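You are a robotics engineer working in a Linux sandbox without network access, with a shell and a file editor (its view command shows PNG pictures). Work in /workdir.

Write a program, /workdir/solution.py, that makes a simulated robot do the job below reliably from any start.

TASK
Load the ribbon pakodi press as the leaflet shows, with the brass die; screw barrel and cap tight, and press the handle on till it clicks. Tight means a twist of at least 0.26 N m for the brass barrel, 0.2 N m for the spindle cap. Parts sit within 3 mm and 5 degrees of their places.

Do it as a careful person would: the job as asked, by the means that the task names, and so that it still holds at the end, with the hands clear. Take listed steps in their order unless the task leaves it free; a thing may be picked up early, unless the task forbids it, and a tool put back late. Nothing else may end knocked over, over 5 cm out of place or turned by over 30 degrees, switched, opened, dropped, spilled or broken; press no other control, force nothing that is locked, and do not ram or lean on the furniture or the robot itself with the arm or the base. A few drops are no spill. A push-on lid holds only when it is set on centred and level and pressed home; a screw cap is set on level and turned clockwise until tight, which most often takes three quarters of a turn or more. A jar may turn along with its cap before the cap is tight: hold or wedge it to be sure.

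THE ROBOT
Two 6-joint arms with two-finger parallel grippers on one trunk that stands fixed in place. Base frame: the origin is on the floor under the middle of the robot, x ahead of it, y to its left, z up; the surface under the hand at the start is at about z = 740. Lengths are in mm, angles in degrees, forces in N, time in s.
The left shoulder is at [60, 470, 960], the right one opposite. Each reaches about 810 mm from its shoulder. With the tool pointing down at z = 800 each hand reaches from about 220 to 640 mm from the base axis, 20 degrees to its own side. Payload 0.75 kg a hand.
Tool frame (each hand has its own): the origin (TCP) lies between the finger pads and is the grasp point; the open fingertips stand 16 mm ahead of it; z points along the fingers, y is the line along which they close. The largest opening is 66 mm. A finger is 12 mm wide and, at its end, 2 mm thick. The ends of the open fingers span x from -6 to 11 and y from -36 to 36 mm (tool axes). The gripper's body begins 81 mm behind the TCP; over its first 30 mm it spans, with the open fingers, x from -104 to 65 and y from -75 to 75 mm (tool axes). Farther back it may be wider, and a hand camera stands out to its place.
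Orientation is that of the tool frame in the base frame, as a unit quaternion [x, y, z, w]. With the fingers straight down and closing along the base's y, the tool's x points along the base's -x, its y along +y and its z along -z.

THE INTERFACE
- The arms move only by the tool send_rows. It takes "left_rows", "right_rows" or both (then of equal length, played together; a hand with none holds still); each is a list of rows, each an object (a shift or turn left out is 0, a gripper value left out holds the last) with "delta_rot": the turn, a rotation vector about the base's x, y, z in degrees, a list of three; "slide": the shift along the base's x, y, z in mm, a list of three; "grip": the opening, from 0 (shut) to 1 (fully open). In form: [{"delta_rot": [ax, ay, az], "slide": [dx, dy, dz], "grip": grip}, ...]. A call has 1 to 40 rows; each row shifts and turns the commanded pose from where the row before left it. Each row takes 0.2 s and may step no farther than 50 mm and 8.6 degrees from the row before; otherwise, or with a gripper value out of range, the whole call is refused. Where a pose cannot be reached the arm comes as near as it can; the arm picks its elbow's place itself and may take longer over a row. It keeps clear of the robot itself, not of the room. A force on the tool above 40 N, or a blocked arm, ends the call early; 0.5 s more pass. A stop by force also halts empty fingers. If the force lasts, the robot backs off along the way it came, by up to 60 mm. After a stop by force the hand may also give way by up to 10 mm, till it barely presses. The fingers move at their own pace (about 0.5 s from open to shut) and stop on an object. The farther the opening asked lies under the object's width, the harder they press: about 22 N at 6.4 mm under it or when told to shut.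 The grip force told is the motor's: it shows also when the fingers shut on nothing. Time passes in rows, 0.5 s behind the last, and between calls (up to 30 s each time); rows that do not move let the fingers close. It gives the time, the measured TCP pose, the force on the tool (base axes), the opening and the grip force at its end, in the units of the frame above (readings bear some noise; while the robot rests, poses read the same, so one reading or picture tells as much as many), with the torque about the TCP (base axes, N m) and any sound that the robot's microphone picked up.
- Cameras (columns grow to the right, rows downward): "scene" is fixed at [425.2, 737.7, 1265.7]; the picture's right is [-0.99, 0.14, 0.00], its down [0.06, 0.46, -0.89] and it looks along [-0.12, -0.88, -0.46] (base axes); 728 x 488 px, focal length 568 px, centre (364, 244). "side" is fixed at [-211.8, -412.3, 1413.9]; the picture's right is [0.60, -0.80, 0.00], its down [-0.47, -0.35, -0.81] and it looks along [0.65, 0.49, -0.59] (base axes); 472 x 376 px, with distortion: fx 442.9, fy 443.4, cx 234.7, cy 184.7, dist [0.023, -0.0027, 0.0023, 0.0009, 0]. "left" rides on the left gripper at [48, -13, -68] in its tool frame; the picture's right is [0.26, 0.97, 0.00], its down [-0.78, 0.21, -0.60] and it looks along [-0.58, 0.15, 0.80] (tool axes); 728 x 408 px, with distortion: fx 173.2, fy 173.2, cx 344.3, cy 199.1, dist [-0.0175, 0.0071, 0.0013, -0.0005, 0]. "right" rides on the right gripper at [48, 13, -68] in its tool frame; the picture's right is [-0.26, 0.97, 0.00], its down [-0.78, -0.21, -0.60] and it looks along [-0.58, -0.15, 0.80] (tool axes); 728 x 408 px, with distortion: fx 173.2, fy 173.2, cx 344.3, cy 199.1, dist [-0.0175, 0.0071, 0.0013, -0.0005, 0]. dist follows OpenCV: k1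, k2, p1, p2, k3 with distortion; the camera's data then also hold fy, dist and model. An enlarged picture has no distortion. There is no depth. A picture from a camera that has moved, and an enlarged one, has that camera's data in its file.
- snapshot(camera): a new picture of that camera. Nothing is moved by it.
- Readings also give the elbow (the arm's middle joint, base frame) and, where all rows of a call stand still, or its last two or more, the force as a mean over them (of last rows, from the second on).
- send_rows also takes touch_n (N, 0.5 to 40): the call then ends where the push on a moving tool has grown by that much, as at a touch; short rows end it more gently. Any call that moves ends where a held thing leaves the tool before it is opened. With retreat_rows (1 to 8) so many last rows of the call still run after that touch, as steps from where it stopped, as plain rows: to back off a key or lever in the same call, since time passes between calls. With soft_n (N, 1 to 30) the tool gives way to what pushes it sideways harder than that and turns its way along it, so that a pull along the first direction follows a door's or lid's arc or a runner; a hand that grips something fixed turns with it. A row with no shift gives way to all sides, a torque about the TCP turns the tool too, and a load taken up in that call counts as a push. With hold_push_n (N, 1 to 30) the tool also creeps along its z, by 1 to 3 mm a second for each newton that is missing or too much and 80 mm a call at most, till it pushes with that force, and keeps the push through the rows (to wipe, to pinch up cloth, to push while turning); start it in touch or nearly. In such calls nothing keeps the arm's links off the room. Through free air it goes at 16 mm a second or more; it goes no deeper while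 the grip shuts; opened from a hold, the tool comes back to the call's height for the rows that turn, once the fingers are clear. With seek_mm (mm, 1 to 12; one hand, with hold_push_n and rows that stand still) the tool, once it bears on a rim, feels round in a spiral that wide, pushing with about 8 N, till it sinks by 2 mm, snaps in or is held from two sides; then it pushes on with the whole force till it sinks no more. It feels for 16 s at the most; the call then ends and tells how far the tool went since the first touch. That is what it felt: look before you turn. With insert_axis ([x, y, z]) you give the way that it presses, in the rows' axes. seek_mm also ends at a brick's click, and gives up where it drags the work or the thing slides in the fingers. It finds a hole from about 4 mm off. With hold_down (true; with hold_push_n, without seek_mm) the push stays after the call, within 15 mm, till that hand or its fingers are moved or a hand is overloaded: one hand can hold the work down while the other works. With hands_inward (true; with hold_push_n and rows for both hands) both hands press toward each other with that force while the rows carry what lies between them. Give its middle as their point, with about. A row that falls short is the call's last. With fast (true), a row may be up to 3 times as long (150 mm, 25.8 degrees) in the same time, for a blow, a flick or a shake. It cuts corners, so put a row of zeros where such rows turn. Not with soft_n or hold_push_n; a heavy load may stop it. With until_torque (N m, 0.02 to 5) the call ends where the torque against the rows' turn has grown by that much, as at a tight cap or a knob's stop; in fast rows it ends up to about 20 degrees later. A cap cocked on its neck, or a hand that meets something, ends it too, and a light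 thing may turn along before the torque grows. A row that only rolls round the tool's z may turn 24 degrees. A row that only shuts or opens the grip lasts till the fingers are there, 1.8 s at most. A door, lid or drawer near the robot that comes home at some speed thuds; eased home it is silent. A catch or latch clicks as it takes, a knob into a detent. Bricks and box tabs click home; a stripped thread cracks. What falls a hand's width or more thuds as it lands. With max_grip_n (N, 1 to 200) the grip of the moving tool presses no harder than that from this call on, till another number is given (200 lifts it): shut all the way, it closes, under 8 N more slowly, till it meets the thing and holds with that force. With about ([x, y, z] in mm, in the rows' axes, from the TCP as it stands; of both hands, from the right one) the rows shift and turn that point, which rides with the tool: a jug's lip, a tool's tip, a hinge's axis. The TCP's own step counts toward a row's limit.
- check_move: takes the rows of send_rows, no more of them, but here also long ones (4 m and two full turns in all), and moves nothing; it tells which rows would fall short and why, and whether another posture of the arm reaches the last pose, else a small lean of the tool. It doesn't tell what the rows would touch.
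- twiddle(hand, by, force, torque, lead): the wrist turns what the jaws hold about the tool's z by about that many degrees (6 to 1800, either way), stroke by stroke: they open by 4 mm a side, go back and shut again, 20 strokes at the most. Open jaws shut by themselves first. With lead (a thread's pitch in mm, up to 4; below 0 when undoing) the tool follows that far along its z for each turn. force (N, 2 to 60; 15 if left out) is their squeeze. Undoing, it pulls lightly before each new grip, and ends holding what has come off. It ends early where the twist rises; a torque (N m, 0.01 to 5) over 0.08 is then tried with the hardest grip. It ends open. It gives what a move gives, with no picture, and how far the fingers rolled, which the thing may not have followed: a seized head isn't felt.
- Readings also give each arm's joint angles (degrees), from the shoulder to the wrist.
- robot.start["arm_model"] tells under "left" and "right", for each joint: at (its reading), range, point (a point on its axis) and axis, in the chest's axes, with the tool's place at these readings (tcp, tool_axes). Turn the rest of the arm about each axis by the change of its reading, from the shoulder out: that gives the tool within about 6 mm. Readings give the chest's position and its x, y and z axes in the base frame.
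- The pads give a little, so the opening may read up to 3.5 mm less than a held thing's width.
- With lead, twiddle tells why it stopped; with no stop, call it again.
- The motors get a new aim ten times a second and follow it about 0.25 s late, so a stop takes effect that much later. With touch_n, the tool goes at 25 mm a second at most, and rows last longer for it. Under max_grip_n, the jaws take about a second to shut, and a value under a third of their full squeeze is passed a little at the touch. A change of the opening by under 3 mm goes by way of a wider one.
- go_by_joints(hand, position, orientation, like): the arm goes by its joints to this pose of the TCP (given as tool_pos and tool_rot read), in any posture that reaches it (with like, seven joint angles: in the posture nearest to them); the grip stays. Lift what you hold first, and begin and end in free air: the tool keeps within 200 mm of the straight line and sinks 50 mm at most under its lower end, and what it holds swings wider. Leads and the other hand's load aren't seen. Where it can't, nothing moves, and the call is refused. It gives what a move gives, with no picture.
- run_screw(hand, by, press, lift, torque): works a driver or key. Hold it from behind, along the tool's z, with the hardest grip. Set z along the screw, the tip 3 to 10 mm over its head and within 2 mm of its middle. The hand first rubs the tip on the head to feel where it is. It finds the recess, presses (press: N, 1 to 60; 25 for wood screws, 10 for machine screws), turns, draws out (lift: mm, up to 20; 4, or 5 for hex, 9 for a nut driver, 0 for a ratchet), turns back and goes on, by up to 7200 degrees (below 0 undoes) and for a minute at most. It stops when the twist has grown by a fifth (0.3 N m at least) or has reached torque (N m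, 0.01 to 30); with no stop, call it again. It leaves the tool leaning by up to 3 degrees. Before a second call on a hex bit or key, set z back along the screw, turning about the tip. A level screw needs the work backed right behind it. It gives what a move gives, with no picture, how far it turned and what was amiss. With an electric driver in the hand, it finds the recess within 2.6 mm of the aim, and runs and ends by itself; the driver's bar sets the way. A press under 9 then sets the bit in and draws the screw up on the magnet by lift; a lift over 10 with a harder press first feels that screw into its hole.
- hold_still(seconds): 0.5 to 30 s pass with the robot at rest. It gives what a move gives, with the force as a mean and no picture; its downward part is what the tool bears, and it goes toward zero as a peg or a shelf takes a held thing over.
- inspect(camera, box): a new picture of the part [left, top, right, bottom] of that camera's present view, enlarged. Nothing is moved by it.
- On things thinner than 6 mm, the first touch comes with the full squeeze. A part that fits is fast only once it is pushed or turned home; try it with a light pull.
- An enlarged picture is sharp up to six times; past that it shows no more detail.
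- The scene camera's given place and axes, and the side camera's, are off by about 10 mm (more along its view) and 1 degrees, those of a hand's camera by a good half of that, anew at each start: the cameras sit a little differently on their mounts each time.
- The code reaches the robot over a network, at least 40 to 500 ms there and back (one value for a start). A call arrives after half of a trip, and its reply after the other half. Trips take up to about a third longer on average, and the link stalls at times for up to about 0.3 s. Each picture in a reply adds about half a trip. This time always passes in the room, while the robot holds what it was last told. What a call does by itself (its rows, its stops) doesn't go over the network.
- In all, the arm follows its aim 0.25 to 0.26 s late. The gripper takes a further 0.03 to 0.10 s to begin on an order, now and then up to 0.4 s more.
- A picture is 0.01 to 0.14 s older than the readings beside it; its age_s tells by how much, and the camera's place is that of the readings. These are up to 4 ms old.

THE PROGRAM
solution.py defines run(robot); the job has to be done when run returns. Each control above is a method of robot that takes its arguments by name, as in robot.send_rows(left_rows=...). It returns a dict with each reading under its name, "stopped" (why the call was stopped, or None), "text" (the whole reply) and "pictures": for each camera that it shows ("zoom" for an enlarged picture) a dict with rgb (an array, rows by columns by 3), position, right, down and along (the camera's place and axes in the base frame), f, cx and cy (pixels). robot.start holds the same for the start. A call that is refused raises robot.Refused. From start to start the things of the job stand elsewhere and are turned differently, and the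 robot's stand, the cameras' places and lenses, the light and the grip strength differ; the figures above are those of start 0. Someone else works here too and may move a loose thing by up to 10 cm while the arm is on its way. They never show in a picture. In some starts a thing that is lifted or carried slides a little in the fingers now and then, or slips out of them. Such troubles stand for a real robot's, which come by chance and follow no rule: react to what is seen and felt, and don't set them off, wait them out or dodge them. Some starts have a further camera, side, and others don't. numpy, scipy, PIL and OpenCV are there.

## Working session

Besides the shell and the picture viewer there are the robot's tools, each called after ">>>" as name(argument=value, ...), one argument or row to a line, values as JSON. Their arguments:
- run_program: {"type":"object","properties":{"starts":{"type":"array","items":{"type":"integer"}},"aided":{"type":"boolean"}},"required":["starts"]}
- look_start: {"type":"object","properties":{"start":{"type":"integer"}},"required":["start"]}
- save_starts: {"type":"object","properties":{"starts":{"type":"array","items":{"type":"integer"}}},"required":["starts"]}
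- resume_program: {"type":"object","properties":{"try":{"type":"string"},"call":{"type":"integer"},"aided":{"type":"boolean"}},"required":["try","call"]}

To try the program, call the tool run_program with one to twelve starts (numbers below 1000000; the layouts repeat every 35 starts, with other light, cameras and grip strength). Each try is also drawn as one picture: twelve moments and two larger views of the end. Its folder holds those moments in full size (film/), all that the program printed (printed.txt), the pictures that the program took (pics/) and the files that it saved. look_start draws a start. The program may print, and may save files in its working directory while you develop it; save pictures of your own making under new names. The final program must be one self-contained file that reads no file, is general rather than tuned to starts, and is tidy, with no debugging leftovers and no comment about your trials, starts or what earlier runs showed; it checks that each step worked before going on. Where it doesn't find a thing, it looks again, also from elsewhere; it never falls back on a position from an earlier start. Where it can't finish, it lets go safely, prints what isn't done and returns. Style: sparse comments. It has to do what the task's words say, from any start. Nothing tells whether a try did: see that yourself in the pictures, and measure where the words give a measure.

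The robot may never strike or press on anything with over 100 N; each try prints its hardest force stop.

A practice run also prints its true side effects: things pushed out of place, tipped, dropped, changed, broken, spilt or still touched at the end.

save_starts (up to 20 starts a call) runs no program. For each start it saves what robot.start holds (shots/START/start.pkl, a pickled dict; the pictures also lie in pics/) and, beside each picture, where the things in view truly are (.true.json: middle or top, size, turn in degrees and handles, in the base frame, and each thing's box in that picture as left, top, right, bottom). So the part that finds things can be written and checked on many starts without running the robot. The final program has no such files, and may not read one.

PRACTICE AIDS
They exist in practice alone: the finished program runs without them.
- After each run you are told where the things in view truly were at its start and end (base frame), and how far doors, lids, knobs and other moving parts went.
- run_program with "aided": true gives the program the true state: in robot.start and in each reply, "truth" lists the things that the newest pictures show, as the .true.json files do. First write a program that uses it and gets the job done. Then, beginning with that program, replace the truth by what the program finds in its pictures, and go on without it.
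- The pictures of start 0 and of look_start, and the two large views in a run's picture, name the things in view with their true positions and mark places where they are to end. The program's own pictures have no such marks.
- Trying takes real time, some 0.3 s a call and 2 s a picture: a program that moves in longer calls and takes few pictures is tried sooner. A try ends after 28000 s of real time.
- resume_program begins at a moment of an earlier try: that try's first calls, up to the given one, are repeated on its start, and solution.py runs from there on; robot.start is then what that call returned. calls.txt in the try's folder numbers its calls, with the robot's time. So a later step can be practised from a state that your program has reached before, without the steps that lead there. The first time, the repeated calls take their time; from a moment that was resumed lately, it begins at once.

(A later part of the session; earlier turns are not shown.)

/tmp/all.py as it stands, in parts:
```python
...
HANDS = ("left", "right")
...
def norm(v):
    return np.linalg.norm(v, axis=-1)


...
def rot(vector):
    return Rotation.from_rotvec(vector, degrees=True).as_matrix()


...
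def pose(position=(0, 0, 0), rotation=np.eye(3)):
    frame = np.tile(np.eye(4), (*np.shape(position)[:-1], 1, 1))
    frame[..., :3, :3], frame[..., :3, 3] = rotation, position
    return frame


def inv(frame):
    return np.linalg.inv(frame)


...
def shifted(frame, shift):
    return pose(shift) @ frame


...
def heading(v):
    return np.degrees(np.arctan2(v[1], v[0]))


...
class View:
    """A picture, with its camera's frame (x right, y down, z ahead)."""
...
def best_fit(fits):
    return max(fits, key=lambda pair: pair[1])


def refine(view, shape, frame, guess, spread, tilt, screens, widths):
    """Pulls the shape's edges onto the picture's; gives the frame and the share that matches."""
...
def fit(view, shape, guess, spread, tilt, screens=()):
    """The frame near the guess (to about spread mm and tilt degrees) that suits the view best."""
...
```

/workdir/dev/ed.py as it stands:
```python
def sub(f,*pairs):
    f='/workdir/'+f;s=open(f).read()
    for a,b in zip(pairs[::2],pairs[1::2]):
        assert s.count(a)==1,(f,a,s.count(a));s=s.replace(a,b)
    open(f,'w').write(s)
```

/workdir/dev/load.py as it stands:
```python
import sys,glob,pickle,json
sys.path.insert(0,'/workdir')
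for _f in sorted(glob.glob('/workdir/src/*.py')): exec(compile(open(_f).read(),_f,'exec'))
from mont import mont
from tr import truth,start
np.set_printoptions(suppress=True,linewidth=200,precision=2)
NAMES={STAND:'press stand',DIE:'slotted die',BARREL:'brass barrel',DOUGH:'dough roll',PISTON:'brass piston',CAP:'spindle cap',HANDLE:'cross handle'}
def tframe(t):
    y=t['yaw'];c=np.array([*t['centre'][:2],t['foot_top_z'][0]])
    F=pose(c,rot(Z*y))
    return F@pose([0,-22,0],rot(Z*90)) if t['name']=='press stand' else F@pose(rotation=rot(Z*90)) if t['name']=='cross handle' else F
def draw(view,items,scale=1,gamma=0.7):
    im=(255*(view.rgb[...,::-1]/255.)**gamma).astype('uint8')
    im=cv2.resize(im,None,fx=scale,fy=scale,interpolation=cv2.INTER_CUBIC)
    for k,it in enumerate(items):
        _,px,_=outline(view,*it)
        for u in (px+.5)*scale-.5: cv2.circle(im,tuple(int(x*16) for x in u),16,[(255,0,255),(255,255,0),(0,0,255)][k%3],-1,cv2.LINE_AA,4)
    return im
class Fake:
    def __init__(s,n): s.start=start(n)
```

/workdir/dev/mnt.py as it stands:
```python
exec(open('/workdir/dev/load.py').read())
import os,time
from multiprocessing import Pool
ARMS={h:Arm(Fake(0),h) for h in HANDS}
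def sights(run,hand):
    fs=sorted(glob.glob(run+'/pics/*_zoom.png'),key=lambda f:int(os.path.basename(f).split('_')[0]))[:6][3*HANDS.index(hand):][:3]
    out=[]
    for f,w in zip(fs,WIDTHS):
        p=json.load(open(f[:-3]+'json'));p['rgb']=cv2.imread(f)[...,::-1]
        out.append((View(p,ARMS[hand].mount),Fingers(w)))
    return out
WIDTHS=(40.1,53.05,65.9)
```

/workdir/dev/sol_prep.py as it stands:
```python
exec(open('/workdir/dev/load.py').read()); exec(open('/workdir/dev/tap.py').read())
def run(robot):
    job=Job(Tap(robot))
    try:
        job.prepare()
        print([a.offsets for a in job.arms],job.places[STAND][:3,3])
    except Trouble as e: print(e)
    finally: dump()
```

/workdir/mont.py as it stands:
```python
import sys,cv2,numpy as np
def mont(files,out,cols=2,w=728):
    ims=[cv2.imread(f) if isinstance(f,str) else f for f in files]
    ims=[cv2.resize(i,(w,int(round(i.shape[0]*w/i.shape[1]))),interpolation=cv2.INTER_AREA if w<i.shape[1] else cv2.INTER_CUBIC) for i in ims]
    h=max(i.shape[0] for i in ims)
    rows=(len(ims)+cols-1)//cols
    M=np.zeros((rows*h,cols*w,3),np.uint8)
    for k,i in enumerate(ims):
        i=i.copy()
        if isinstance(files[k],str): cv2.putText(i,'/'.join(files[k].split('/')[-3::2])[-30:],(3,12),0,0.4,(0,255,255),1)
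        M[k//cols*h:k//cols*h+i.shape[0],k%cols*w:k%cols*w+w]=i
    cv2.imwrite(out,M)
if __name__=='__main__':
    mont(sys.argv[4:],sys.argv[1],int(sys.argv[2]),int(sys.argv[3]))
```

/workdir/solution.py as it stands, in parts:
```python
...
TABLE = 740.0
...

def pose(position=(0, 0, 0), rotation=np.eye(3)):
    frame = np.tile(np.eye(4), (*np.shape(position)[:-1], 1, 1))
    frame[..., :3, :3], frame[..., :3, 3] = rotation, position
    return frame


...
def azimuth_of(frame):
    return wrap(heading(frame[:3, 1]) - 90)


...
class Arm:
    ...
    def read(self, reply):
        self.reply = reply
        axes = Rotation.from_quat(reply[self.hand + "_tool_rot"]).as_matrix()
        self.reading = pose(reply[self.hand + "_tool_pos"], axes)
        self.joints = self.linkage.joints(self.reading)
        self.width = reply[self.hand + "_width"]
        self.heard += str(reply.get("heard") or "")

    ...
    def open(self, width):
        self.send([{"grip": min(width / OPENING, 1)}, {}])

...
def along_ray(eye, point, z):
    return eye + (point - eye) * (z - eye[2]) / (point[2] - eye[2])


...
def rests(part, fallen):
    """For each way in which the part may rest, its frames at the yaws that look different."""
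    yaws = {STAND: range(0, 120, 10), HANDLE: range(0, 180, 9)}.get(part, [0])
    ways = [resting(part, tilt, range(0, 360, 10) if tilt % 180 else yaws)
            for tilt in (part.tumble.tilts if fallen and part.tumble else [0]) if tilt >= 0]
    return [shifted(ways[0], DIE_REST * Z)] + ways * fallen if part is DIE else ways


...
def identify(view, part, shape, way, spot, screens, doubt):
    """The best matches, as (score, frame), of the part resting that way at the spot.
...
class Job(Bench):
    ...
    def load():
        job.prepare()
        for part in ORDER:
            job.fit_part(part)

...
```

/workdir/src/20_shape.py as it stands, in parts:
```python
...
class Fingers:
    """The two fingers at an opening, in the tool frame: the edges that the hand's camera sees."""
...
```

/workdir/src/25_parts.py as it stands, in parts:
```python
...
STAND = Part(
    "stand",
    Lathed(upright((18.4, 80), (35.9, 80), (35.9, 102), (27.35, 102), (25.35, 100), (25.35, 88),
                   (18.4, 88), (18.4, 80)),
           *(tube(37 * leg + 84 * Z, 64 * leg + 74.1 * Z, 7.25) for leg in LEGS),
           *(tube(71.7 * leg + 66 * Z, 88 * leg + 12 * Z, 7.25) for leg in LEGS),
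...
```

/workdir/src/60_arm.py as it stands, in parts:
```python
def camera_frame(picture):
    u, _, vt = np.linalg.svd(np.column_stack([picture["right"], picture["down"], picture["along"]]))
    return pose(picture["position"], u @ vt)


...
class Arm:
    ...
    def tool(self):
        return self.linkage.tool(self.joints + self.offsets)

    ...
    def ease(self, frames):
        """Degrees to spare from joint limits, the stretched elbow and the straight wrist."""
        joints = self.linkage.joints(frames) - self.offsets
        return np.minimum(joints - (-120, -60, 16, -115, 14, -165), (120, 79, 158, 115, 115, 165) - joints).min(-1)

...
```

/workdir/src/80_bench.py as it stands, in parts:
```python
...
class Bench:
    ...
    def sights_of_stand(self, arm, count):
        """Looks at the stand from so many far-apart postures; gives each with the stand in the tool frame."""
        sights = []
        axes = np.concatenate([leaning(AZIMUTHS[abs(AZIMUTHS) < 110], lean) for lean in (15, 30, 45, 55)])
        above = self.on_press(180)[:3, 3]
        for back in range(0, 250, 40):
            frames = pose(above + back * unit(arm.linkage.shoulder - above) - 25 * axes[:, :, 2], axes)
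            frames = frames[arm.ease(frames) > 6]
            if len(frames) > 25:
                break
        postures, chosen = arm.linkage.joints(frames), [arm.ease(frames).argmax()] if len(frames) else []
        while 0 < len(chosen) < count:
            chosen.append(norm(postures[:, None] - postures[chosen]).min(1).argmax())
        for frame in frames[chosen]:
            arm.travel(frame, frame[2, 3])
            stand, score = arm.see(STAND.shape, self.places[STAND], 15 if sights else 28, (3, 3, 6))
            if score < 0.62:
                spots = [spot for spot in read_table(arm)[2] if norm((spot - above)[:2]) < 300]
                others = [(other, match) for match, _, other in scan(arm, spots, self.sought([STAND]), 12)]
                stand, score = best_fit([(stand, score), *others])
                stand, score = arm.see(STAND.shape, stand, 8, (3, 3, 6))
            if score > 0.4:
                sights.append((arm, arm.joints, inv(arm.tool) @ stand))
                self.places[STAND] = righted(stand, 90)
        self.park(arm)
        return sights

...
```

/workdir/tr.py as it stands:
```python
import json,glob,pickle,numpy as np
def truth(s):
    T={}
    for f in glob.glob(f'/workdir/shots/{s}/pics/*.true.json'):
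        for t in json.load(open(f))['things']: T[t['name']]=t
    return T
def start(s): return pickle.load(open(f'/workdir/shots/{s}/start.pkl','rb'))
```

>>> run_program(
  starts=[274,275,276,277,278,279,280,281,282,283,284,285],
)

```text
start 274: the program ran to its end; ended at 963 s after 749 calls; force stops 0; side effects: none; picture: runs/045_start274/film.png
truly, at the start (base frame, mm): press stand middle [495.0, -18.0, 791.0], turned 75.0 degrees; slotted die middle [376.0, 313.0, 768.0], turned -86.0 degrees; dough roll middle [303.0, 141.0, 773.0], turned 157.0 degrees; brass piston middle [347.0, -136.0, 753.0], turned 90.0 degrees; brass barrel middle [470.0, 145.0, 785.0], turned 85.0 degrees; spindle cap middle [554.0, -176.0, 792.0], turned -6.0 degrees; cross handle middle [438.0, -245.0, 753.0], turned 33.0 degrees; sev die middle [382.0, 227.0, 768.0], turned -86.0 degrees; die rest middle [379.0, 270.0, 753.0], turned -86.0 degrees; steel saucer middle [520.0, 310.0, 746.0], turned -90.0 degrees
truly, at the end (base frame, mm): press stand middle [495.0, -19.0, 791.0], turned 73.0 degrees; slotted die middle [517.0, -23.0, 830.0], turned -107.0 degrees; dough roll middle [517.0, -25.0, 865.0], turned -126.0 degrees; brass piston middle [517.0, -25.0, 911.0], turned -178.0 degrees; brass barrel middle [516.0, -25.0, 877.0], turned 115.0 degrees; spindle cap middle [516.0, -25.0, 962.0], turned -49.0 degrees; cross handle middle [516.0, -25.0, 1013.0], turned -107.0 degrees; die rest middle [379.0, 270.0, 753.0], turned -86.0 degrees; sev die middle [382.0, 227.0, 768.0], turned -86.0 degrees; steel saucer middle [520.0, 310.0, 746.0], turned -90.0 degrees
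The press is loaded.

start 275: the program ran to its end; ended at 929 s after 784 calls; force stops 0; side effects: none; picture: runs/045_start275/film.png
truly, at the start (base frame, mm): press stand middle [477.0, -147.0, 791.0], turned -99.0 degrees; slotted die middle [352.0, 125.0, 768.0], turned -87.0 degrees; dough roll middle [554.0, 337.0, 773.0], turned 77.0 degrees; brass piston middle [343.0, -301.0, 753.0], turned 96.0 degrees; brass barrel middle [345.0, 328.0, 785.0], turned -99.0 degrees; spindle cap middle [308.0, -166.0, 792.0], turned -167.0 degrees; cross handle middle [457.0, -417.0, 753.0], turned 73.0 degrees; sev die middle [356.0, 39.0, 768.0], turned -87.0 degrees; die rest middle [354.0, 82.0, 753.0], turned -87.0 degrees; steel saucer middle [470.0, 210.0, 746.0], turned -90.0 degrees
truly, at the end (base frame, mm): press stand middle [476.0, -145.0, 791.0], turned -98.0 degrees; slotted die middle [454.0, -142.0, 830.0], turned -159.0 degrees; dough roll middle [453.0, -141.0, 865.0], turned 71.0 degrees; brass piston middle [454.0, -143.0, 911.0], turned -17.0 degrees; brass barrel middle [454.0, -142.0, 877.0], turned -109.0 degrees; spindle cap middle [454.0, -142.0, 962.0], turned -164.0 degrees; cross handle middle [454.0, -142.0, 1013.0], turned 26.0 degrees; steel saucer middle [470.0, 210.0, 746.0], turned -90.0 degrees; empty tin middle [610.0, 610.0, 763.0], turned -90.0 degrees
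The press is loaded.

start 276: the program ran to its end; ended at 925 s after 745 calls; force stops 0; side effects: none; picture: runs/045_start276/film.png
truly, at the start (base frame, mm): press stand middle [501.0, -72.0, 791.0], turned 78.0 degrees; slotted die middle [382.0, 224.0, 768.0], turned -95.0 degrees; dough roll middle [427.0, 369.0, 773.0], turned -82.0 degrees; brass piston middle [408.0, -363.0, 753.0], turned 136.0 degrees; brass barrel middle [342.0, -65.0, 785.0], turned -130.0 degrees; spindle cap middle [391.0, -235.0, 792.0], turned 56.0 degrees; cross handle middle [572.0, -262.0, 753.0], turned -114.0 degrees; sev die middle [375.0, 139.0, 768.0], turned -95.0 degrees; die rest middle [378.0, 181.0, 753.0], turned -95.0 degrees
truly, at the end (base frame, mm): press stand middle [501.0, -69.0, 791.0], turned 76.0 degrees; slotted die middle [523.0, -74.0, 830.0], turned 16.0 degrees; dough roll middle [523.0, -75.0, 865.0], turned -40.0 degrees; brass piston middle [522.0, -74.0, 911.0], turned 41.0 degrees; brass barrel middle [522.0, -74.0, 877.0], turned -143.0 degrees; spindle cap middle [522.0, -74.0, 962.0], turned 92.0 degrees; cross handle middle [522.0, -74.0, 1013.0], turned -164.0 degrees; steel saucer middle [520.0, 310.0, 746.0], turned -90.0 degrees; die rest middle [378.0, 181.0, 753.0], turned -95.0 degrees; sev die middle [375.0, 139.0, 768.0], turned -95.0 degrees
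The press is loaded.

start 277: the program ran to its end; ended at 1296 s after 805 calls; force stops 0; side effects: none; picture: runs/045_start277/film.png
truly, at the start (base frame, mm): press stand middle [363.0, 21.0, 791.0], turned 114.0 degrees; slotted die middle [345.0, 288.0, 768.0], turned -62.0 degrees; dough roll middle [564.0, 235.0, 773.0], turned -178.0 degrees; brass piston middle [407.0, -316.0, 753.0], turned 146.0 degrees; brass barrel middle [533.0, 162.0, 785.0], turned -14.0 degrees; spindle cap middle [379.0, -167.0, 792.0], turned -174.0 degrees; cross handle middle [431.0, -389.0, 753.0], turned -171.0 degrees; sev die middle [386.0, 212.0, 768.0], turned -62.0 degrees; die rest middle [365.0, 250.0, 753.0], turned -62.0 degrees; steel saucer middle [520.0, 310.0, 746.0], turned -90.0 degrees
truly, at the end (base frame, mm): press stand middle [365.0, 23.0, 791.0], turned 113.0 degrees; slotted die middle [385.0, 31.0, 830.0], turned 52.0 degrees; dough roll middle [385.0, 32.0, 865.0], turned -112.0 degrees; brass piston middle [386.0, 32.0, 911.0], turned 58.0 degrees; brass barrel middle [386.0, 31.0, 877.0], turned -159.0 degrees; spindle cap middle [386.0, 31.0, 962.0], turned -142.0 degrees; cross handle middle [386.0, 31.0, 1013.0], turned 52.0 degrees; steel saucer middle [520.0, 310.0, 746.0], turned -90.0 degrees; die rest middle [365.0, 250.0, 753.0], turned -62.0 degrees; sev die middle [386.0, 212.0, 768.0], turned -62.0 degrees
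Fitting the piston: the piston is not where it was.
The press is loaded.

start 278: the program ran to its end; ended at 884 s after 722 calls; force stops 0; side effects: none; picture: runs/045_start278/film.png
truly, at the start (base frame, mm): press stand middle [515.0, -5.0, 791.0], turned -10.0 degrees; slotted die middle [383.0, 350.0, 768.0], turned -102.0 degrees; dough roll middle [564.0, 207.0, 773.0], turned 162.0 degrees; brass piston middle [455.0, -257.0, 753.0], turned 145.0 degrees; brass barrel middle [353.0, 123.0, 785.0], turned -67.0 degrees; spindle cap middle [574.0, -207.0, 792.0], turned -133.0 degrees; cross handle middle [356.0, -233.0, 753.0], turned -103.0 degrees; sev die middle [365.0, 266.0, 768.0], turned -102.0 degrees; die rest middle [374.0, 308.0, 753.0], turned -102.0 degrees
truly, at the end (base frame, mm): press stand middle [515.0, -5.0, 791.0], turned -12.0 degrees; slotted die middle [511.0, -26.0, 830.0], turned -127.0 degrees; dough roll middle [511.0, -25.0, 865.0], turned 100.0 degrees; brass piston middle [510.0, -27.0, 911.0], turned 75.0 degrees; brass barrel middle [511.0, -27.0, 877.0], turned -142.0 degrees; spindle cap middle [511.0, -27.0, 962.0], turned -55.0 degrees; cross handle middle [511.0, -27.0, 1013.0], turned -133.0 degrees; sev die middle [365.0, 266.0, 768.0], turned -102.0 degrees; die rest middle [374.0, 308.0, 753.0], turned -102.0 degrees; steel saucer middle [520.0, 360.0, 746.0], turned -90.0 degrees
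The press is loaded.

start 279: the program ran to its end; ended at 1269 s after 1007 calls; force stops 0; side effects: none; picture: runs/045_start279/film.png
truly, at the start (base frame, mm): press stand middle [573.0, -60.0, 791.0], turned 79.0 degrees; slotted die middle [427.0, 323.0, 768.0], turned -92.0 degrees; dough roll middle [563.0, 406.0, 773.0], turned 124.0 degrees; brass piston middle [358.0, -121.0, 753.0], turned -12.0 degrees; brass barrel middle [542.0, 118.0, 785.0], turned 136.0 degrees; spindle cap middle [400.0, 73.0, 792.0], turned 28.0 degrees; cross handle middle [384.0, -256.0, 753.0], turned -112.0 degrees; sev die middle [424.0, 237.0, 768.0], turned -92.0 degrees; die rest middle [425.0, 280.0, 753.0], turned -92.0 degrees
truly, at the end (base frame, mm): press stand middle [573.0, -61.0, 791.0], turned 77.0 degrees; slotted die middle [596.0, -66.0, 830.0], turned 17.0 degrees; dough roll middle [596.0, -66.0, 865.0], turned 138.0 degrees; brass piston middle [594.0, -66.0, 911.0], turned -119.0 degrees; brass barrel middle [595.0, -66.0, 877.0], turned 59.0 degrees; spindle cap middle [595.0, -66.0, 962.0], turned 29.0 degrees; cross handle middle [595.0, -66.0, 1013.0], turned -164.0 degrees; die rest middle [425.0, 280.0, 753.0], turned -92.0 degrees; sev die middle [424.0, 237.0, 768.0], turned -92.0 degrees; steel saucer middle [570.0, 310.0, 746.0], turned -90.0 degrees
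The press is loaded.

start 280: the program ran to its end; ended at 1491 s after 1092 calls; force stops 0; side effects: press saucer was pushed out of place; picture: runs/045_start280/film.png
truly, at the start (base frame, mm): press stand middle [456.0, -56.0, 791.0], turned 86.0 degrees; slotted die middle [317.0, 261.0, 768.0], turned -101.0 degrees; dough roll middle [265.0, 46.0, 773.0], turned 101.0 degrees; brass piston middle [302.0, -153.0, 753.0], turned -23.0 degrees; brass barrel middle [499.0, 125.0, 785.0], turned 45.0 degrees; spindle cap middle [500.0, -205.0, 792.0], turned 3.0 degrees; cross handle middle [380.0, -299.0, 753.0], turned 170.0 degrees; sev die middle [300.0, 177.0, 768.0], turned -101.0 degrees; die rest middle [309.0, 219.0, 753.0], turned -101.0 degrees; steel saucer middle [470.0, 260.0, 746.0], turned -90.0 degrees
truly, at the end (base frame, mm): press stand middle [455.0, -56.0, 791.0], turned 84.0 degrees; slotted die middle [476.0, -58.0, 830.0], turned -97.0 degrees; dough roll middle [477.0, -60.0, 865.0], turned 170.0 degrees; brass piston middle [477.0, -59.0, 911.0], turned -145.0 degrees; brass barrel middle [477.0, -59.0, 877.0], turned -62.0 degrees; spindle cap middle [477.0, -59.0, 962.0], turned 22.0 degrees; cross handle middle [477.0, -59.0, 1013.0], turned -94.0 degrees; steel saucer middle [542.0, 408.0, 746.0], turned 164.0 degrees; die rest middle [308.0, 220.0, 753.0], turned -102.0 degrees; sev die middle [299.0, 178.0, 768.0], turned -102.0 degrees; empty tin middle [610.0, 660.0, 763.0], turned -90.0 degrees
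Fitting the barrel: the left arm was stopped: stopped in row 9 (left hand): the held thing left the tool; the commanded pose is now the measured one.
Fitting the dough roll: the dough roll is not where it was.
Fitting the spindle cap: the right arm was stopped: stopped in row 8 (right hand): the held thing left the tool; the commanded pose is now the measured one.
The press is loaded.

start 281: the program ran to its end; ended at 1194 s after 888 calls; force stops 0; side effects: none; picture: runs/045_start281/film.png
truly, at the start (base frame, mm): press stand middle [299.0, -30.0, 791.0], turned -6.0 degrees; slotted die middle [269.0, 275.0, 768.0], turned -96.0 degrees; dough roll middle [336.0, 380.0, 773.0], turned 0.0 degrees; brass piston middle [300.0, -254.0, 753.0], turned -122.0 degrees; brass barrel middle [477.0, 65.0, 785.0], turned -121.0 degrees; spindle cap middle [482.0, -145.0, 792.0], turned 38.0 degrees; cross handle middle [443.0, -272.0, 753.0], turned -134.0 degrees; sev die middle [260.0, 189.0, 768.0], turned -96.0 degrees; die rest middle [265.0, 232.0, 753.0], turned -96.0 degrees; steel saucer middle [420.0, 310.0, 746.0], turned -90.0 degrees; leaflet middle [680.0, 11.0, 873.0], turned -99.0 degrees
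truly, at the end (base frame, mm): press stand middle [299.0, -29.0, 791.0], turned -7.0 degrees; slotted die middle [298.0, -51.0, 830.0], turned -123.0 degrees; dough roll middle [297.0, -51.0, 865.0], turned -22.0 degrees; brass piston middle [297.0, -51.0, 911.0], turned -114.0 degrees; brass barrel middle [297.0, -51.0, 877.0], turned -43.0 degrees; spindle cap middle [297.0, -51.0, 962.0], turned 40.0 degrees; cross handle middle [297.0, -51.0, 1013.0], turned -130.0 degrees; steel saucer middle [420.0, 310.0, 746.0], turned -90.0 degrees; die rest middle [265.0, 232.0, 753.0], turned -96.0 degrees; sev die middle [260.0, 189.0, 768.0], turned -96.0 degrees
Fitting the barrel: the left arm was stopped: stopped in row 8 (left hand): the held thing left the tool; the commanded pose is now the measured one.
The press is loaded.

start 282: the program ran to its end; ended at 1085 s after 842 calls; force stops 0; side effects: none; picture: runs/045_start282/film.png
truly, at the start (base frame, mm): press stand middle [514.0, -57.0, 791.0], turned 9.0 degrees; slotted die middle [329.0, 250.0, 768.0], turned -84.0 degrees; dough roll middle [498.0, 106.0, 773.0], turned 175.0 degrees; brass piston middle [590.0, -195.0, 753.0], turned -13.0 degrees; brass barrel middle [308.0, 46.0, 785.0], turned 56.0 degrees; spindle cap middle [342.0, -121.0, 792.0], turned -131.0 degrees; cross handle middle [414.0, -319.0, 753.0], turned 7.0 degrees; sev die middle [338.0, 164.0, 768.0], turned -84.0 degrees; die rest middle [334.0, 207.0, 753.0], turned -84.0 degrees; steel saucer middle [520.0, 260.0, 746.0], turned -90.0 degrees
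truly, at the end (base frame, mm): press stand middle [507.0, -51.0, 791.0], turned 13.0 degrees; slotted die middle [513.0, -73.0, 830.0], turned 16.0 degrees; dough roll middle [513.0, -72.0, 865.0], turned 109.0 degrees; brass piston middle [513.0, -72.0, 911.0], turned 3.0 degrees; brass barrel middle [512.0, -72.0, 877.0], turned 48.0 degrees; spindle cap middle [512.0, -72.0, 962.0], turned 113.0 degrees; cross handle middle [512.0, -72.0, 1013.0], turned 14.0 degrees; steel saucer middle [520.0, 260.0, 746.0], turned -90.0 degrees; die rest middle [334.0, 207.0, 753.0], turned -84.0 degrees; sev die middle [338.0, 164.0, 768.0], turned -84.0 degrees
Fitting the barrel: the barrel is not where it was.
The press is loaded.

start 283: the program ran to its end; ended at 1559 s after 1256 calls; force stops 0; side effects: none; picture: runs/045_start283/film.png
truly, at the start (base frame, mm): press stand middle [276.0, -37.0, 791.0], turned 153.0 degrees; slotted die middle [236.0, 292.0, 768.0], turned -88.0 degrees; dough roll middle [348.0, 139.0, 773.0], turned -62.0 degrees; brass piston middle [429.0, -213.0, 753.0], turned -15.0 degrees; brass barrel middle [450.0, 184.0, 785.0], turned 100.0 degrees; spindle cap middle [315.0, -279.0, 792.0], turned -108.0 degrees; cross handle middle [459.0, -35.0, 753.0], turned -146.0 degrees; sev die middle [239.0, 206.0, 768.0], turned -88.0 degrees; die rest middle [238.0, 249.0, 753.0], turned -88.0 degrees; steel saucer middle [420.0, 310.0, 746.0], turned -90.0 degrees; leaflet middle [645.0, 36.0, 873.0], turned -88.0 degrees
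truly, at the end (base frame, mm): press stand middle [277.0, -39.0, 791.0], turned 149.0 degrees; slotted die middle [290.0, -19.0, 830.0], turned -91.0 degrees; dough roll middle [288.0, -17.0, 865.0], turned -54.0 degrees; brass piston middle [288.0, -19.0, 911.0], turned 1.0 degrees; brass barrel middle [289.0, -20.0, 877.0], turned -88.0 degrees; spindle cap middle [289.0, -20.0, 962.0], turned 59.0 degrees; cross handle middle [289.0, -20.0, 1013.0], turned -88.0 degrees; steel saucer middle [420.0, 310.0, 746.0], turned -90.0 degrees; die rest middle [238.0, 249.0, 753.0], turned -88.0 degrees; sev die middle [239.0, 206.0, 768.0], turned -88.0 degrees
Getting ready: the views of the stand disagree.
Getting ready: the views of the stand disagree.
Getting ready: the views of the stand disagree.
Fitting the barrel: the barrel has turned in the fingers.
Fitting the spindle cap: the right arm was stopped: stopped in row 14 (right hand): the held thing left the tool; the commanded pose is now the measured one.
The press is loaded.

start 284: the program ran to its end; ended at 1202 s after 737 calls; force stops 0; side effects: none; picture: runs/045_start284/film.png
truly, at the start (base frame, mm): press stand middle [447.0, -121.0, 791.0], turned -98.0 degrees; slotted die middle [398.0, 138.0, 768.0], turned -93.0 degrees; dough roll middle [362.0, 232.0, 773.0], turned 152.0 degrees; brass piston middle [437.0, -470.0, 753.0], turned 69.0 degrees; brass barrel middle [487.0, 42.0, 785.0], turned -166.0 degrees; spindle cap middle [549.0, -420.0, 792.0], turned -125.0 degrees; cross handle middle [406.0, -299.0, 753.0], turned -152.0 degrees; sev die middle [393.0, 52.0, 768.0], turned -93.0 degrees; die rest middle [395.0, 95.0, 753.0], turned -93.0 degrees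; steel saucer middle [520.0, 210.0, 746.0], turned -90.0 degrees; leaflet middle [779.0, -192.0, 873.0], turned -93.0 degrees
truly, at the end (base frame, mm): press stand middle [448.0, -120.0, 791.0], turned -98.0 degrees; slotted die middle [426.0, -117.0, 830.0], turned -163.0 degrees; dough roll middle [426.0, -117.0, 865.0], turned -167.0 degrees; brass piston middle [426.0, -117.0, 911.0], turned 102.0 degrees; brass barrel middle [426.0, -117.0, 877.0], turned -116.0 degrees; spindle cap middle [426.0, -117.0, 962.0], turned -69.0 degrees; cross handle middle [426.0, -117.0, 1013.0], turned -158.0 degrees; steel saucer middle [520.0, 210.0, 746.0], turned -90.0 degrees
Fitting the piston: the piston is not where it was.
The press is loaded.

start 285: the program ran to its end; ended at 1034 s after 720 calls; force stops 0; side effects: none; picture: runs/045_start285/film.png
truly, at the start (base frame, mm): press stand middle [535.0, -21.0, 791.0], turned -103.0 degrees; slotted die middle [358.0, 276.0, 768.0], turned -85.0 degrees; dough roll middle [475.0, 145.0, 773.0], turned -52.0 degrees; brass piston middle [365.0, -144.0, 753.0], turned -45.0 degrees; brass barrel middle [336.0, -14.0, 785.0], turned 172.0 degrees; spindle cap middle [467.0, -292.0, 792.0], turned -33.0 degrees; cross handle middle [377.0, -297.0, 753.0], turned 84.0 degrees; sev die middle [367.0, 190.0, 768.0], turned -85.0 degrees; die rest middle [362.0, 233.0, 753.0], turned -85.0 degrees; steel saucer middle [520.0, 310.0, 746.0], turned -90.0 degrees
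truly, at the end (base frame, mm): press stand middle [535.0, -21.0, 791.0], turned -104.0 degrees; slotted die middle [514.0, -15.0, 830.0], turned 14.0 degrees; dough roll middle [512.0, -15.0, 865.0], turned -19.0 degrees; brass piston middle [513.0, -16.0, 911.0], turned -15.0 degrees; brass barrel middle [513.0, -15.0, 877.0], turned 89.0 degrees; spindle cap middle [513.0, -15.0, 962.0], turned -82.0 degrees; cross handle middle [513.0, -15.0, 1013.0], turned 15.0 degrees; steel saucer middle [520.0, 310.0, 746.0], turned -90.0 degrees; die rest middle [362.0, 233.0, 753.0], turned -85.0 degrees; sev die middle [367.0, 190.0, 768.0], turned -85.0 degrees
Fitting the dough roll: the dough roll is not where it was.
The press is loaded.
```

```bash
cd /workdir; cat > /tmp/t6.py <<'EOF'
exec(open('/workdir/dev/load.py').read())
import os
fs=sorted(glob.glob('runs/045_start280/pics/*_left.json'),key=lambda f:int(os.path.basename(f).split('_')[0]))
ims=[]
for f in fs[1:]:
    p=json.load(open(f))
    if p['position'][0]<240 and p['position'][2]>1200:
        im=cv2.resize(cv2.imread(f[:-4]+'png')[0:200,130:530],None,fx=1.3,fy=1.3);cv2.putText(im,os.path.basename(f)[:-5],(3,250),0,.6,(0,255,255),2);ims.append(im)
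print(len(ims));mont(ims[1:7],'/tmp/m1.png',3,500)
EOF
python3 /tmp/t6.py; cp dev/sol_prep.py solution.py
```

```text
9
```

View /tmp/m1.png

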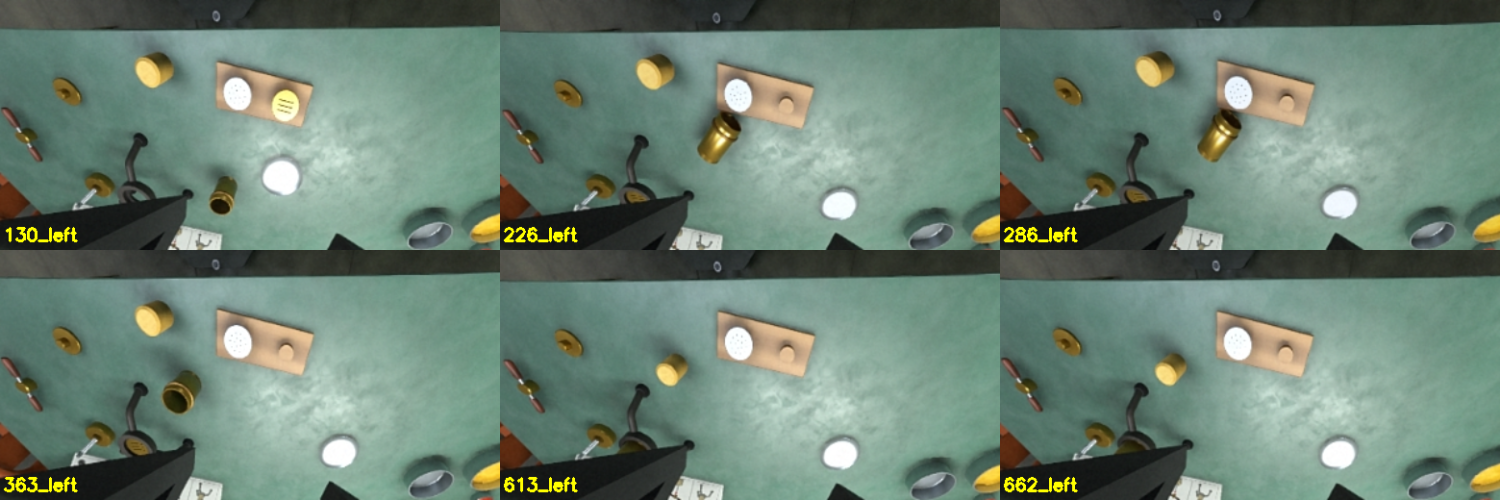

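>>> run_program(
  starts=[283],
  aided=true,
)

```text
start 283: the program ran to its end; ended at 161 s after 126 calls; force stops 0; side effects: none; picture: runs/046_start283/film.png
truly, at the start (base frame, mm): press stand middle [276.0, -37.0, 791.0], turned 153.0 degrees; slotted die middle [236.0, 292.0, 768.0], turned -88.0 degrees; dough roll middle [348.0, 139.0, 773.0], turned -62.0 degrees; brass piston middle [429.0, -213.0, 753.0], turned -15.0 degrees; brass barrel middle [450.0, 184.0, 785.0], turned 100.0 degrees; spindle cap middle [315.0, -279.0, 792.0], turned -108.0 degrees; cross handle middle [459.0, -35.0, 753.0], turned -146.0 degrees; sev die middle [239.0, 206.0, 768.0], turned -88.0 degrees; die rest middle [238.0, 249.0, 753.0], turned -88.0 degrees; steel saucer middle [420.0, 310.0, 746.0], turned -90.0 degrees; leaflet middle [645.0, 36.0, 873.0], turned -88.0 degrees
truly, at the end (base frame, mm): press stand middle [276.0, -37.0, 791.0], turned 153.0 degrees; slotted die middle [236.0, 292.0, 768.0], turned -88.0 degrees; dough roll middle [348.0, 139.0, 773.0], turned -62.0 degrees; brass piston middle [429.0, -213.0, 753.0], turned -15.0 degrees; brass barrel middle [450.0, 184.0, 785.0], turned 100.0 degrees; spindle cap middle [315.0, -279.0, 792.0], turned -108.0 degrees; cross handle middle [459.0, -35.0, 753.0], turned -146.0 degrees; steel saucer middle [420.0, 310.0, 746.0], turned -90.0 degrees; die rest middle [238.0, 249.0, 753.0], turned -88.0 degrees; sev die middle [239.0, 206.0, 768.0], turned -88.0 degrees
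[array([ 1.5 ,  0.18,  0.1 , -2.41,  1.81, -1.4 ]), array([-0.63, -0.2 ,  0.19,  2.59, -0.57,  1.91])] [286.23 -16.25 739.84]
```

```bash
cd /workdir; cp dev/final_v045.py solution.py; grep "TRUE\|sight_fing\|calibrate\|fit stand" runs/046_start283/log.txt | cut -c1-120 | head -40
```

```text
13 ## sight_fingers [] -> [(50.6 -11.3 -72.3 t36 y75) 0.76] 
19 ## sight_fingers [] -> [(46.3 13.0 -61.4 t37 y105) 0.73] 
54 fit stand 0.83 at 289.3 -29.2 746.8 d -12.6 -10.7 6.8 tilt -0.4 -2.8 yaw -1.0
56 fit stand 0.78 at 291.4 -13.4 734.6 d 6.4 15.1 -12.0 tilt 1.3 -3.8 yaw 0.8
58 fit stand 0.77 at 295.9 -25.3 740.8 d 10.5 -9.8 6.4 tilt -0.8 -3.4 yaw 0.1
60 fit stand 0.75 at 286.2 -29.0 747.7 d -4.4 -4.9 7.0 tilt 0.0 -1.5 yaw -0.6
64 fit stand 0.76 at 295.3 -24.5 737.5 d 11.6 4.6 -10.2 tilt -1.5 -2.5 yaw 6.3
66 fit stand 0.72 at 294.3 -23.5 740.7 d 3.0 -1.4 3.4 tilt -1.8 -1.5 yaw 5.2
68 fit stand 0.75 at 294.7 -17.0 742.7 d 2.7 3.6 2.1 tilt -1.8 -3.6 yaw 5.9
70 fit stand 0.78 at 286.8 -17.7 736.3 d -2.2 -3.5 -6.2 tilt -1.1 -3.1 yaw 6.9
74 fit stand 0.80 at 287.3 -31.6 747.5 d 5.3 -15.6 11.3 tilt -0.6 -2.5 yaw -1.4
76 ## calibrate [] -> None ['1.5 0.2 0.1 -2.4 1.8 -1.4', '-0.6 -0.2 0.2 2.6 -0.6 1.9']
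```

```bash
cd /workdir; awk '{printf "%s", ($4=="inspect"?"i":$4=="snapshot"?"S":".")} NR==330{exit}' runs/045_start283/calls.txt; echo; cat > /tmp/t4.py <<'EOF'
exec(open('/workdir/dev/mnt.py').read())
run='runs/045_start283'
M={}
for h in HANDS:
    S=sights(run,h);cam=ARMS[h].mount;tool=np.eye(4)
    found=[fit(*s,shifted(tool,d*cam[:3,2]),7,0.4)[0] for s in S for d in (-20,0,20)]
    b=max([[refine(*s,f,tool,7,0.4,(),(3,2,1.6)) for s in S] for f in found],key=lambda fits:sum(s for _,s in fits));M[h]=inv(best_fit(b)[0])@cam;print(h,M[h][:3,3],[round(s,2) for _,s in b])
fs=sorted(glob.glob(run+'/pics/*_zoom.json'),key=lambda f:int(os.path.basename(f).split('_')[0]))
last=np.zeros(3)
for f in fs:
    p=json.load(open(f));n=int(os.path.basename(f).split('_')[0])
    if n>340: break
    if norm(np.subtract(p['position'],[286,-16,960]))>130: continue
    if norm(last-p['position'])<2: print('+',end='');continue
    last=np.array(p['position'])
    p['rgb']=cv2.imread(f[:-4]+'png')[...,::-1];R=[]
    for h in HANDS:
        a=ARMS[h];tool=camera_frame(p)@inv(a.mount);v=View(p,tool@M[h])
        if a.ease(tool)<3: continue
        S,sc=fit(v,STAND.shape,pose([290,-22,740],rot(3*Z)),15,(3,3,6),[(Fingers(66),tool)]);R.append('%s %.2f %s %.1f'%(h[0],sc,S[:3,3].round(0),heading(S[:3,0])))
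    print('\n',n,int(p['f']),*R,end='')
EOF
python3 /tmp/t4.py
```

```text
........i.i.i.i.i.i..SiiiiiiiiiiiiiiiiiiS..SS.......i.i.i.i...i.i.i.i...iSiiiiiiiiiiiiii....SiiiiiiiiiiiiiiiiiS..SS.....i..i.i.i...i..i.i.i...iSiiiiiiiiiiiiiiii....SiiiiiiiiiiiiiiiiiiiS..SS.....i.i.i.i...i..i.i.i...iSiiiiiiiiiiiiii....SiiiiiiiiiiiiiiiiiiS..SS......i.i.i.i...i.i.i.i...iSiiiiiiiiiiiiiiii....Siiiiiiiiiiiiiiiiiiiiii
left [ 50.71 -11.37 -72.32] [np.float64(0.75), np.float64(0.76), np.float64(0.74)]
right [ 46.25  12.91 -61.32] [np.float64(0.68), np.float64(0.69), np.float64(0.73)]

 62 350 l 0.83 [288. -29. 747.] -1.2 r 0.83 [298. -32. 740.] -1.3
 65 171 l 0.78 [293. -15. 735.] 0.9
 67 411 l 0.76 [297. -27. 741.] 0.1 r 0.76 [296. -34. 732.] -0.2
 70 171 l 0.76 [285. -29. 747.] -0.5 r 0.76 [295. -22. 745.] -0.5
 75 357 r 0.75 [294. -24. 737.] 6.3
 78 434 l 0.72 [296. -16. 750.] 5.6 r 0.72 [294. -24. 741.] 5.2
 81 247 r 0.76 [294. -17. 743.] 5.9
 84 249 r 0.78 [286. -17. 737.] 6.9
 89 357 l 0.80 [287. -31. 747.] -1.4 r 0.80 [297. -34. 741.] -1.6++++++++++++++
 144 364 l 0.82 [288. -29. 746.] -1.1 r 0.82 [298. -31. 740.] -1.3
 147 171 l 0.78 [292. -14. 735.] 0.9
 150 411 l 0.77 [297. -26. 741.] 0.0 r 0.76 [296. -34. 732.] -0.3
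 152 171 l 0.76 [285. -29. 747.] -0.5 r 0.76 [295. -22. 745.] -0.4
 157 359 r 0.76 [294. -25. 737.] 6.3
 161 434 l 0.73 [296. -17. 750.] 5.7 r 0.73 [294. -24. 741.] 5.3
 163 248 r 0.76 [294. -17. 743.] 5.9
 166 237 r 0.78 [286. -17. 737.] 6.9
 170 362 l 0.80 [288. -31. 748.] -1.4 r 0.80 [297. -34. 741.] -1.6++++++++++++++++
 226 355 l 0.83 [289. -29. 747.] -1.1 r 0.83 [298. -31. 740.] -1.3
 229 171 l 0.77 [292. -14. 735.] 0.9
 231 411 l 0.76 [297. -27. 741.] 0.1 r 0.76 [296. -35. 732.] -0.2
 233 171 l 0.76 [285. -29. 747.] -0.5 r 0.76 [295. -22. 745.] -0.5
 238 359 r 0.76 [294. -24. 737.] 6.3
 241 431 l 0.73 [296. -16. 750.] 5.6 r 0.73 [294. -24. 741.] 5.3
 244 248 r 0.76 [294. -17. 742.] 5.9
 246 257 r 0.78 [286. -17. 737.] 6.9
 251 359 l 0.80 [288. -31. 747.] -1.4 r 0.80 [297. -34. 741.] -1.6++++++++++++++
 303 350 l 0.83 [288. -29. 746.] -1.1 r 0.83 [298. -31. 740.] -1.3
 305 171 l 0.77 [292. -15. 735.] 0.9
 308 411 l 0.77 [297. -26. 741.] 0.1 r 0.77 [296. -34. 732.] -0.2
 310 171 l 0.76 [285. -28. 747.] -0.5 r 0.76 [295. -22. 745.] -0.4
 314 359 r 0.76 [294. -25. 737.] 6.3
 317 428 l 0.73 [296. -16. 750.] 5.6 r 0.73 [294. -24. 741.] 5.3
 319 248 r 0.75 [294. -17. 743.] 6.0
 321 241 r 0.78 [286. -17. 737.] 6.9
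 326 359 l 0.80 [288. -31. 747.] -1.4 r 0.80 [297. -34. 741.] -1.6+++++++++++++
```

```bash
cd /workdir; python3 - <<'EOF'
exec(open('dev/ed.py').read())
sub('src/80_bench.py',
'''            if score > 0.4:
                sights.append(''','''            if score > 0.4:
                thirds = round(azimuth_of(inv(stand) @ self.places[STAND]) / 120)  # the legs look alike
                stand = stand @ pose(rotation=rot(120 * thirds * Z))
                sights.append(''')
EOF
cat > /tmp/t7.py <<'EOF'
exec(open('/workdir/dev/mnt.py').read())
run='runs/045_start283';a=ARMS['left'];M=a.mount.copy();M[:3,3]=[50.71,-11.37,-72.32];prev=pose([285,-16,737],rot(7*Z))
for n in (89,170,251,326):
    res=[]
    for k in range(n+2,n+17):
        try: p=json.load(open(f'{run}/pics/{k:03d}_zoom.json'))
        except OSError: continue
        p['rgb']=cv2.imread(f'{run}/pics/{k:03d}_zoom.png')[...,::-1];tool=camera_frame(p)@inv(a.mount);v=View(p,tool@M)
        res+=identify(v,STAND,STAND.shape,rests(STAND,False)[0],along_ray(v.eye,np.array([288,-31,747+STAND.shape.middle[2]]),TABLE),[(Fingers(66),tool)],12)
    s,stand=max(res,key=lambda r:r[0]);t=round(azimuth_of(inv(stand)@prev)/120)
    print(n,round(s,2),'yaw',round(azimuth_of(stand),1),'->',round(azimuth_of(stand@pose(rotation=rot(120*t*Z))),1))
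EOF
python3 /tmp/t7.py; cat src/*.py > solution.py; python3 -m py_compile solution.py && echo ok; awk 'length>120' solution.py | wc -l; cp solution.py dev/final_v047.py
```

```text
89 0.65 yaw -1.5 -> -1.5
170 0.65 yaw -1.5 -> -1.5
251 0.65 yaw 118.5 -> -1.5
326 0.65 yaw -1.5 -> -1.5
ok
0
```

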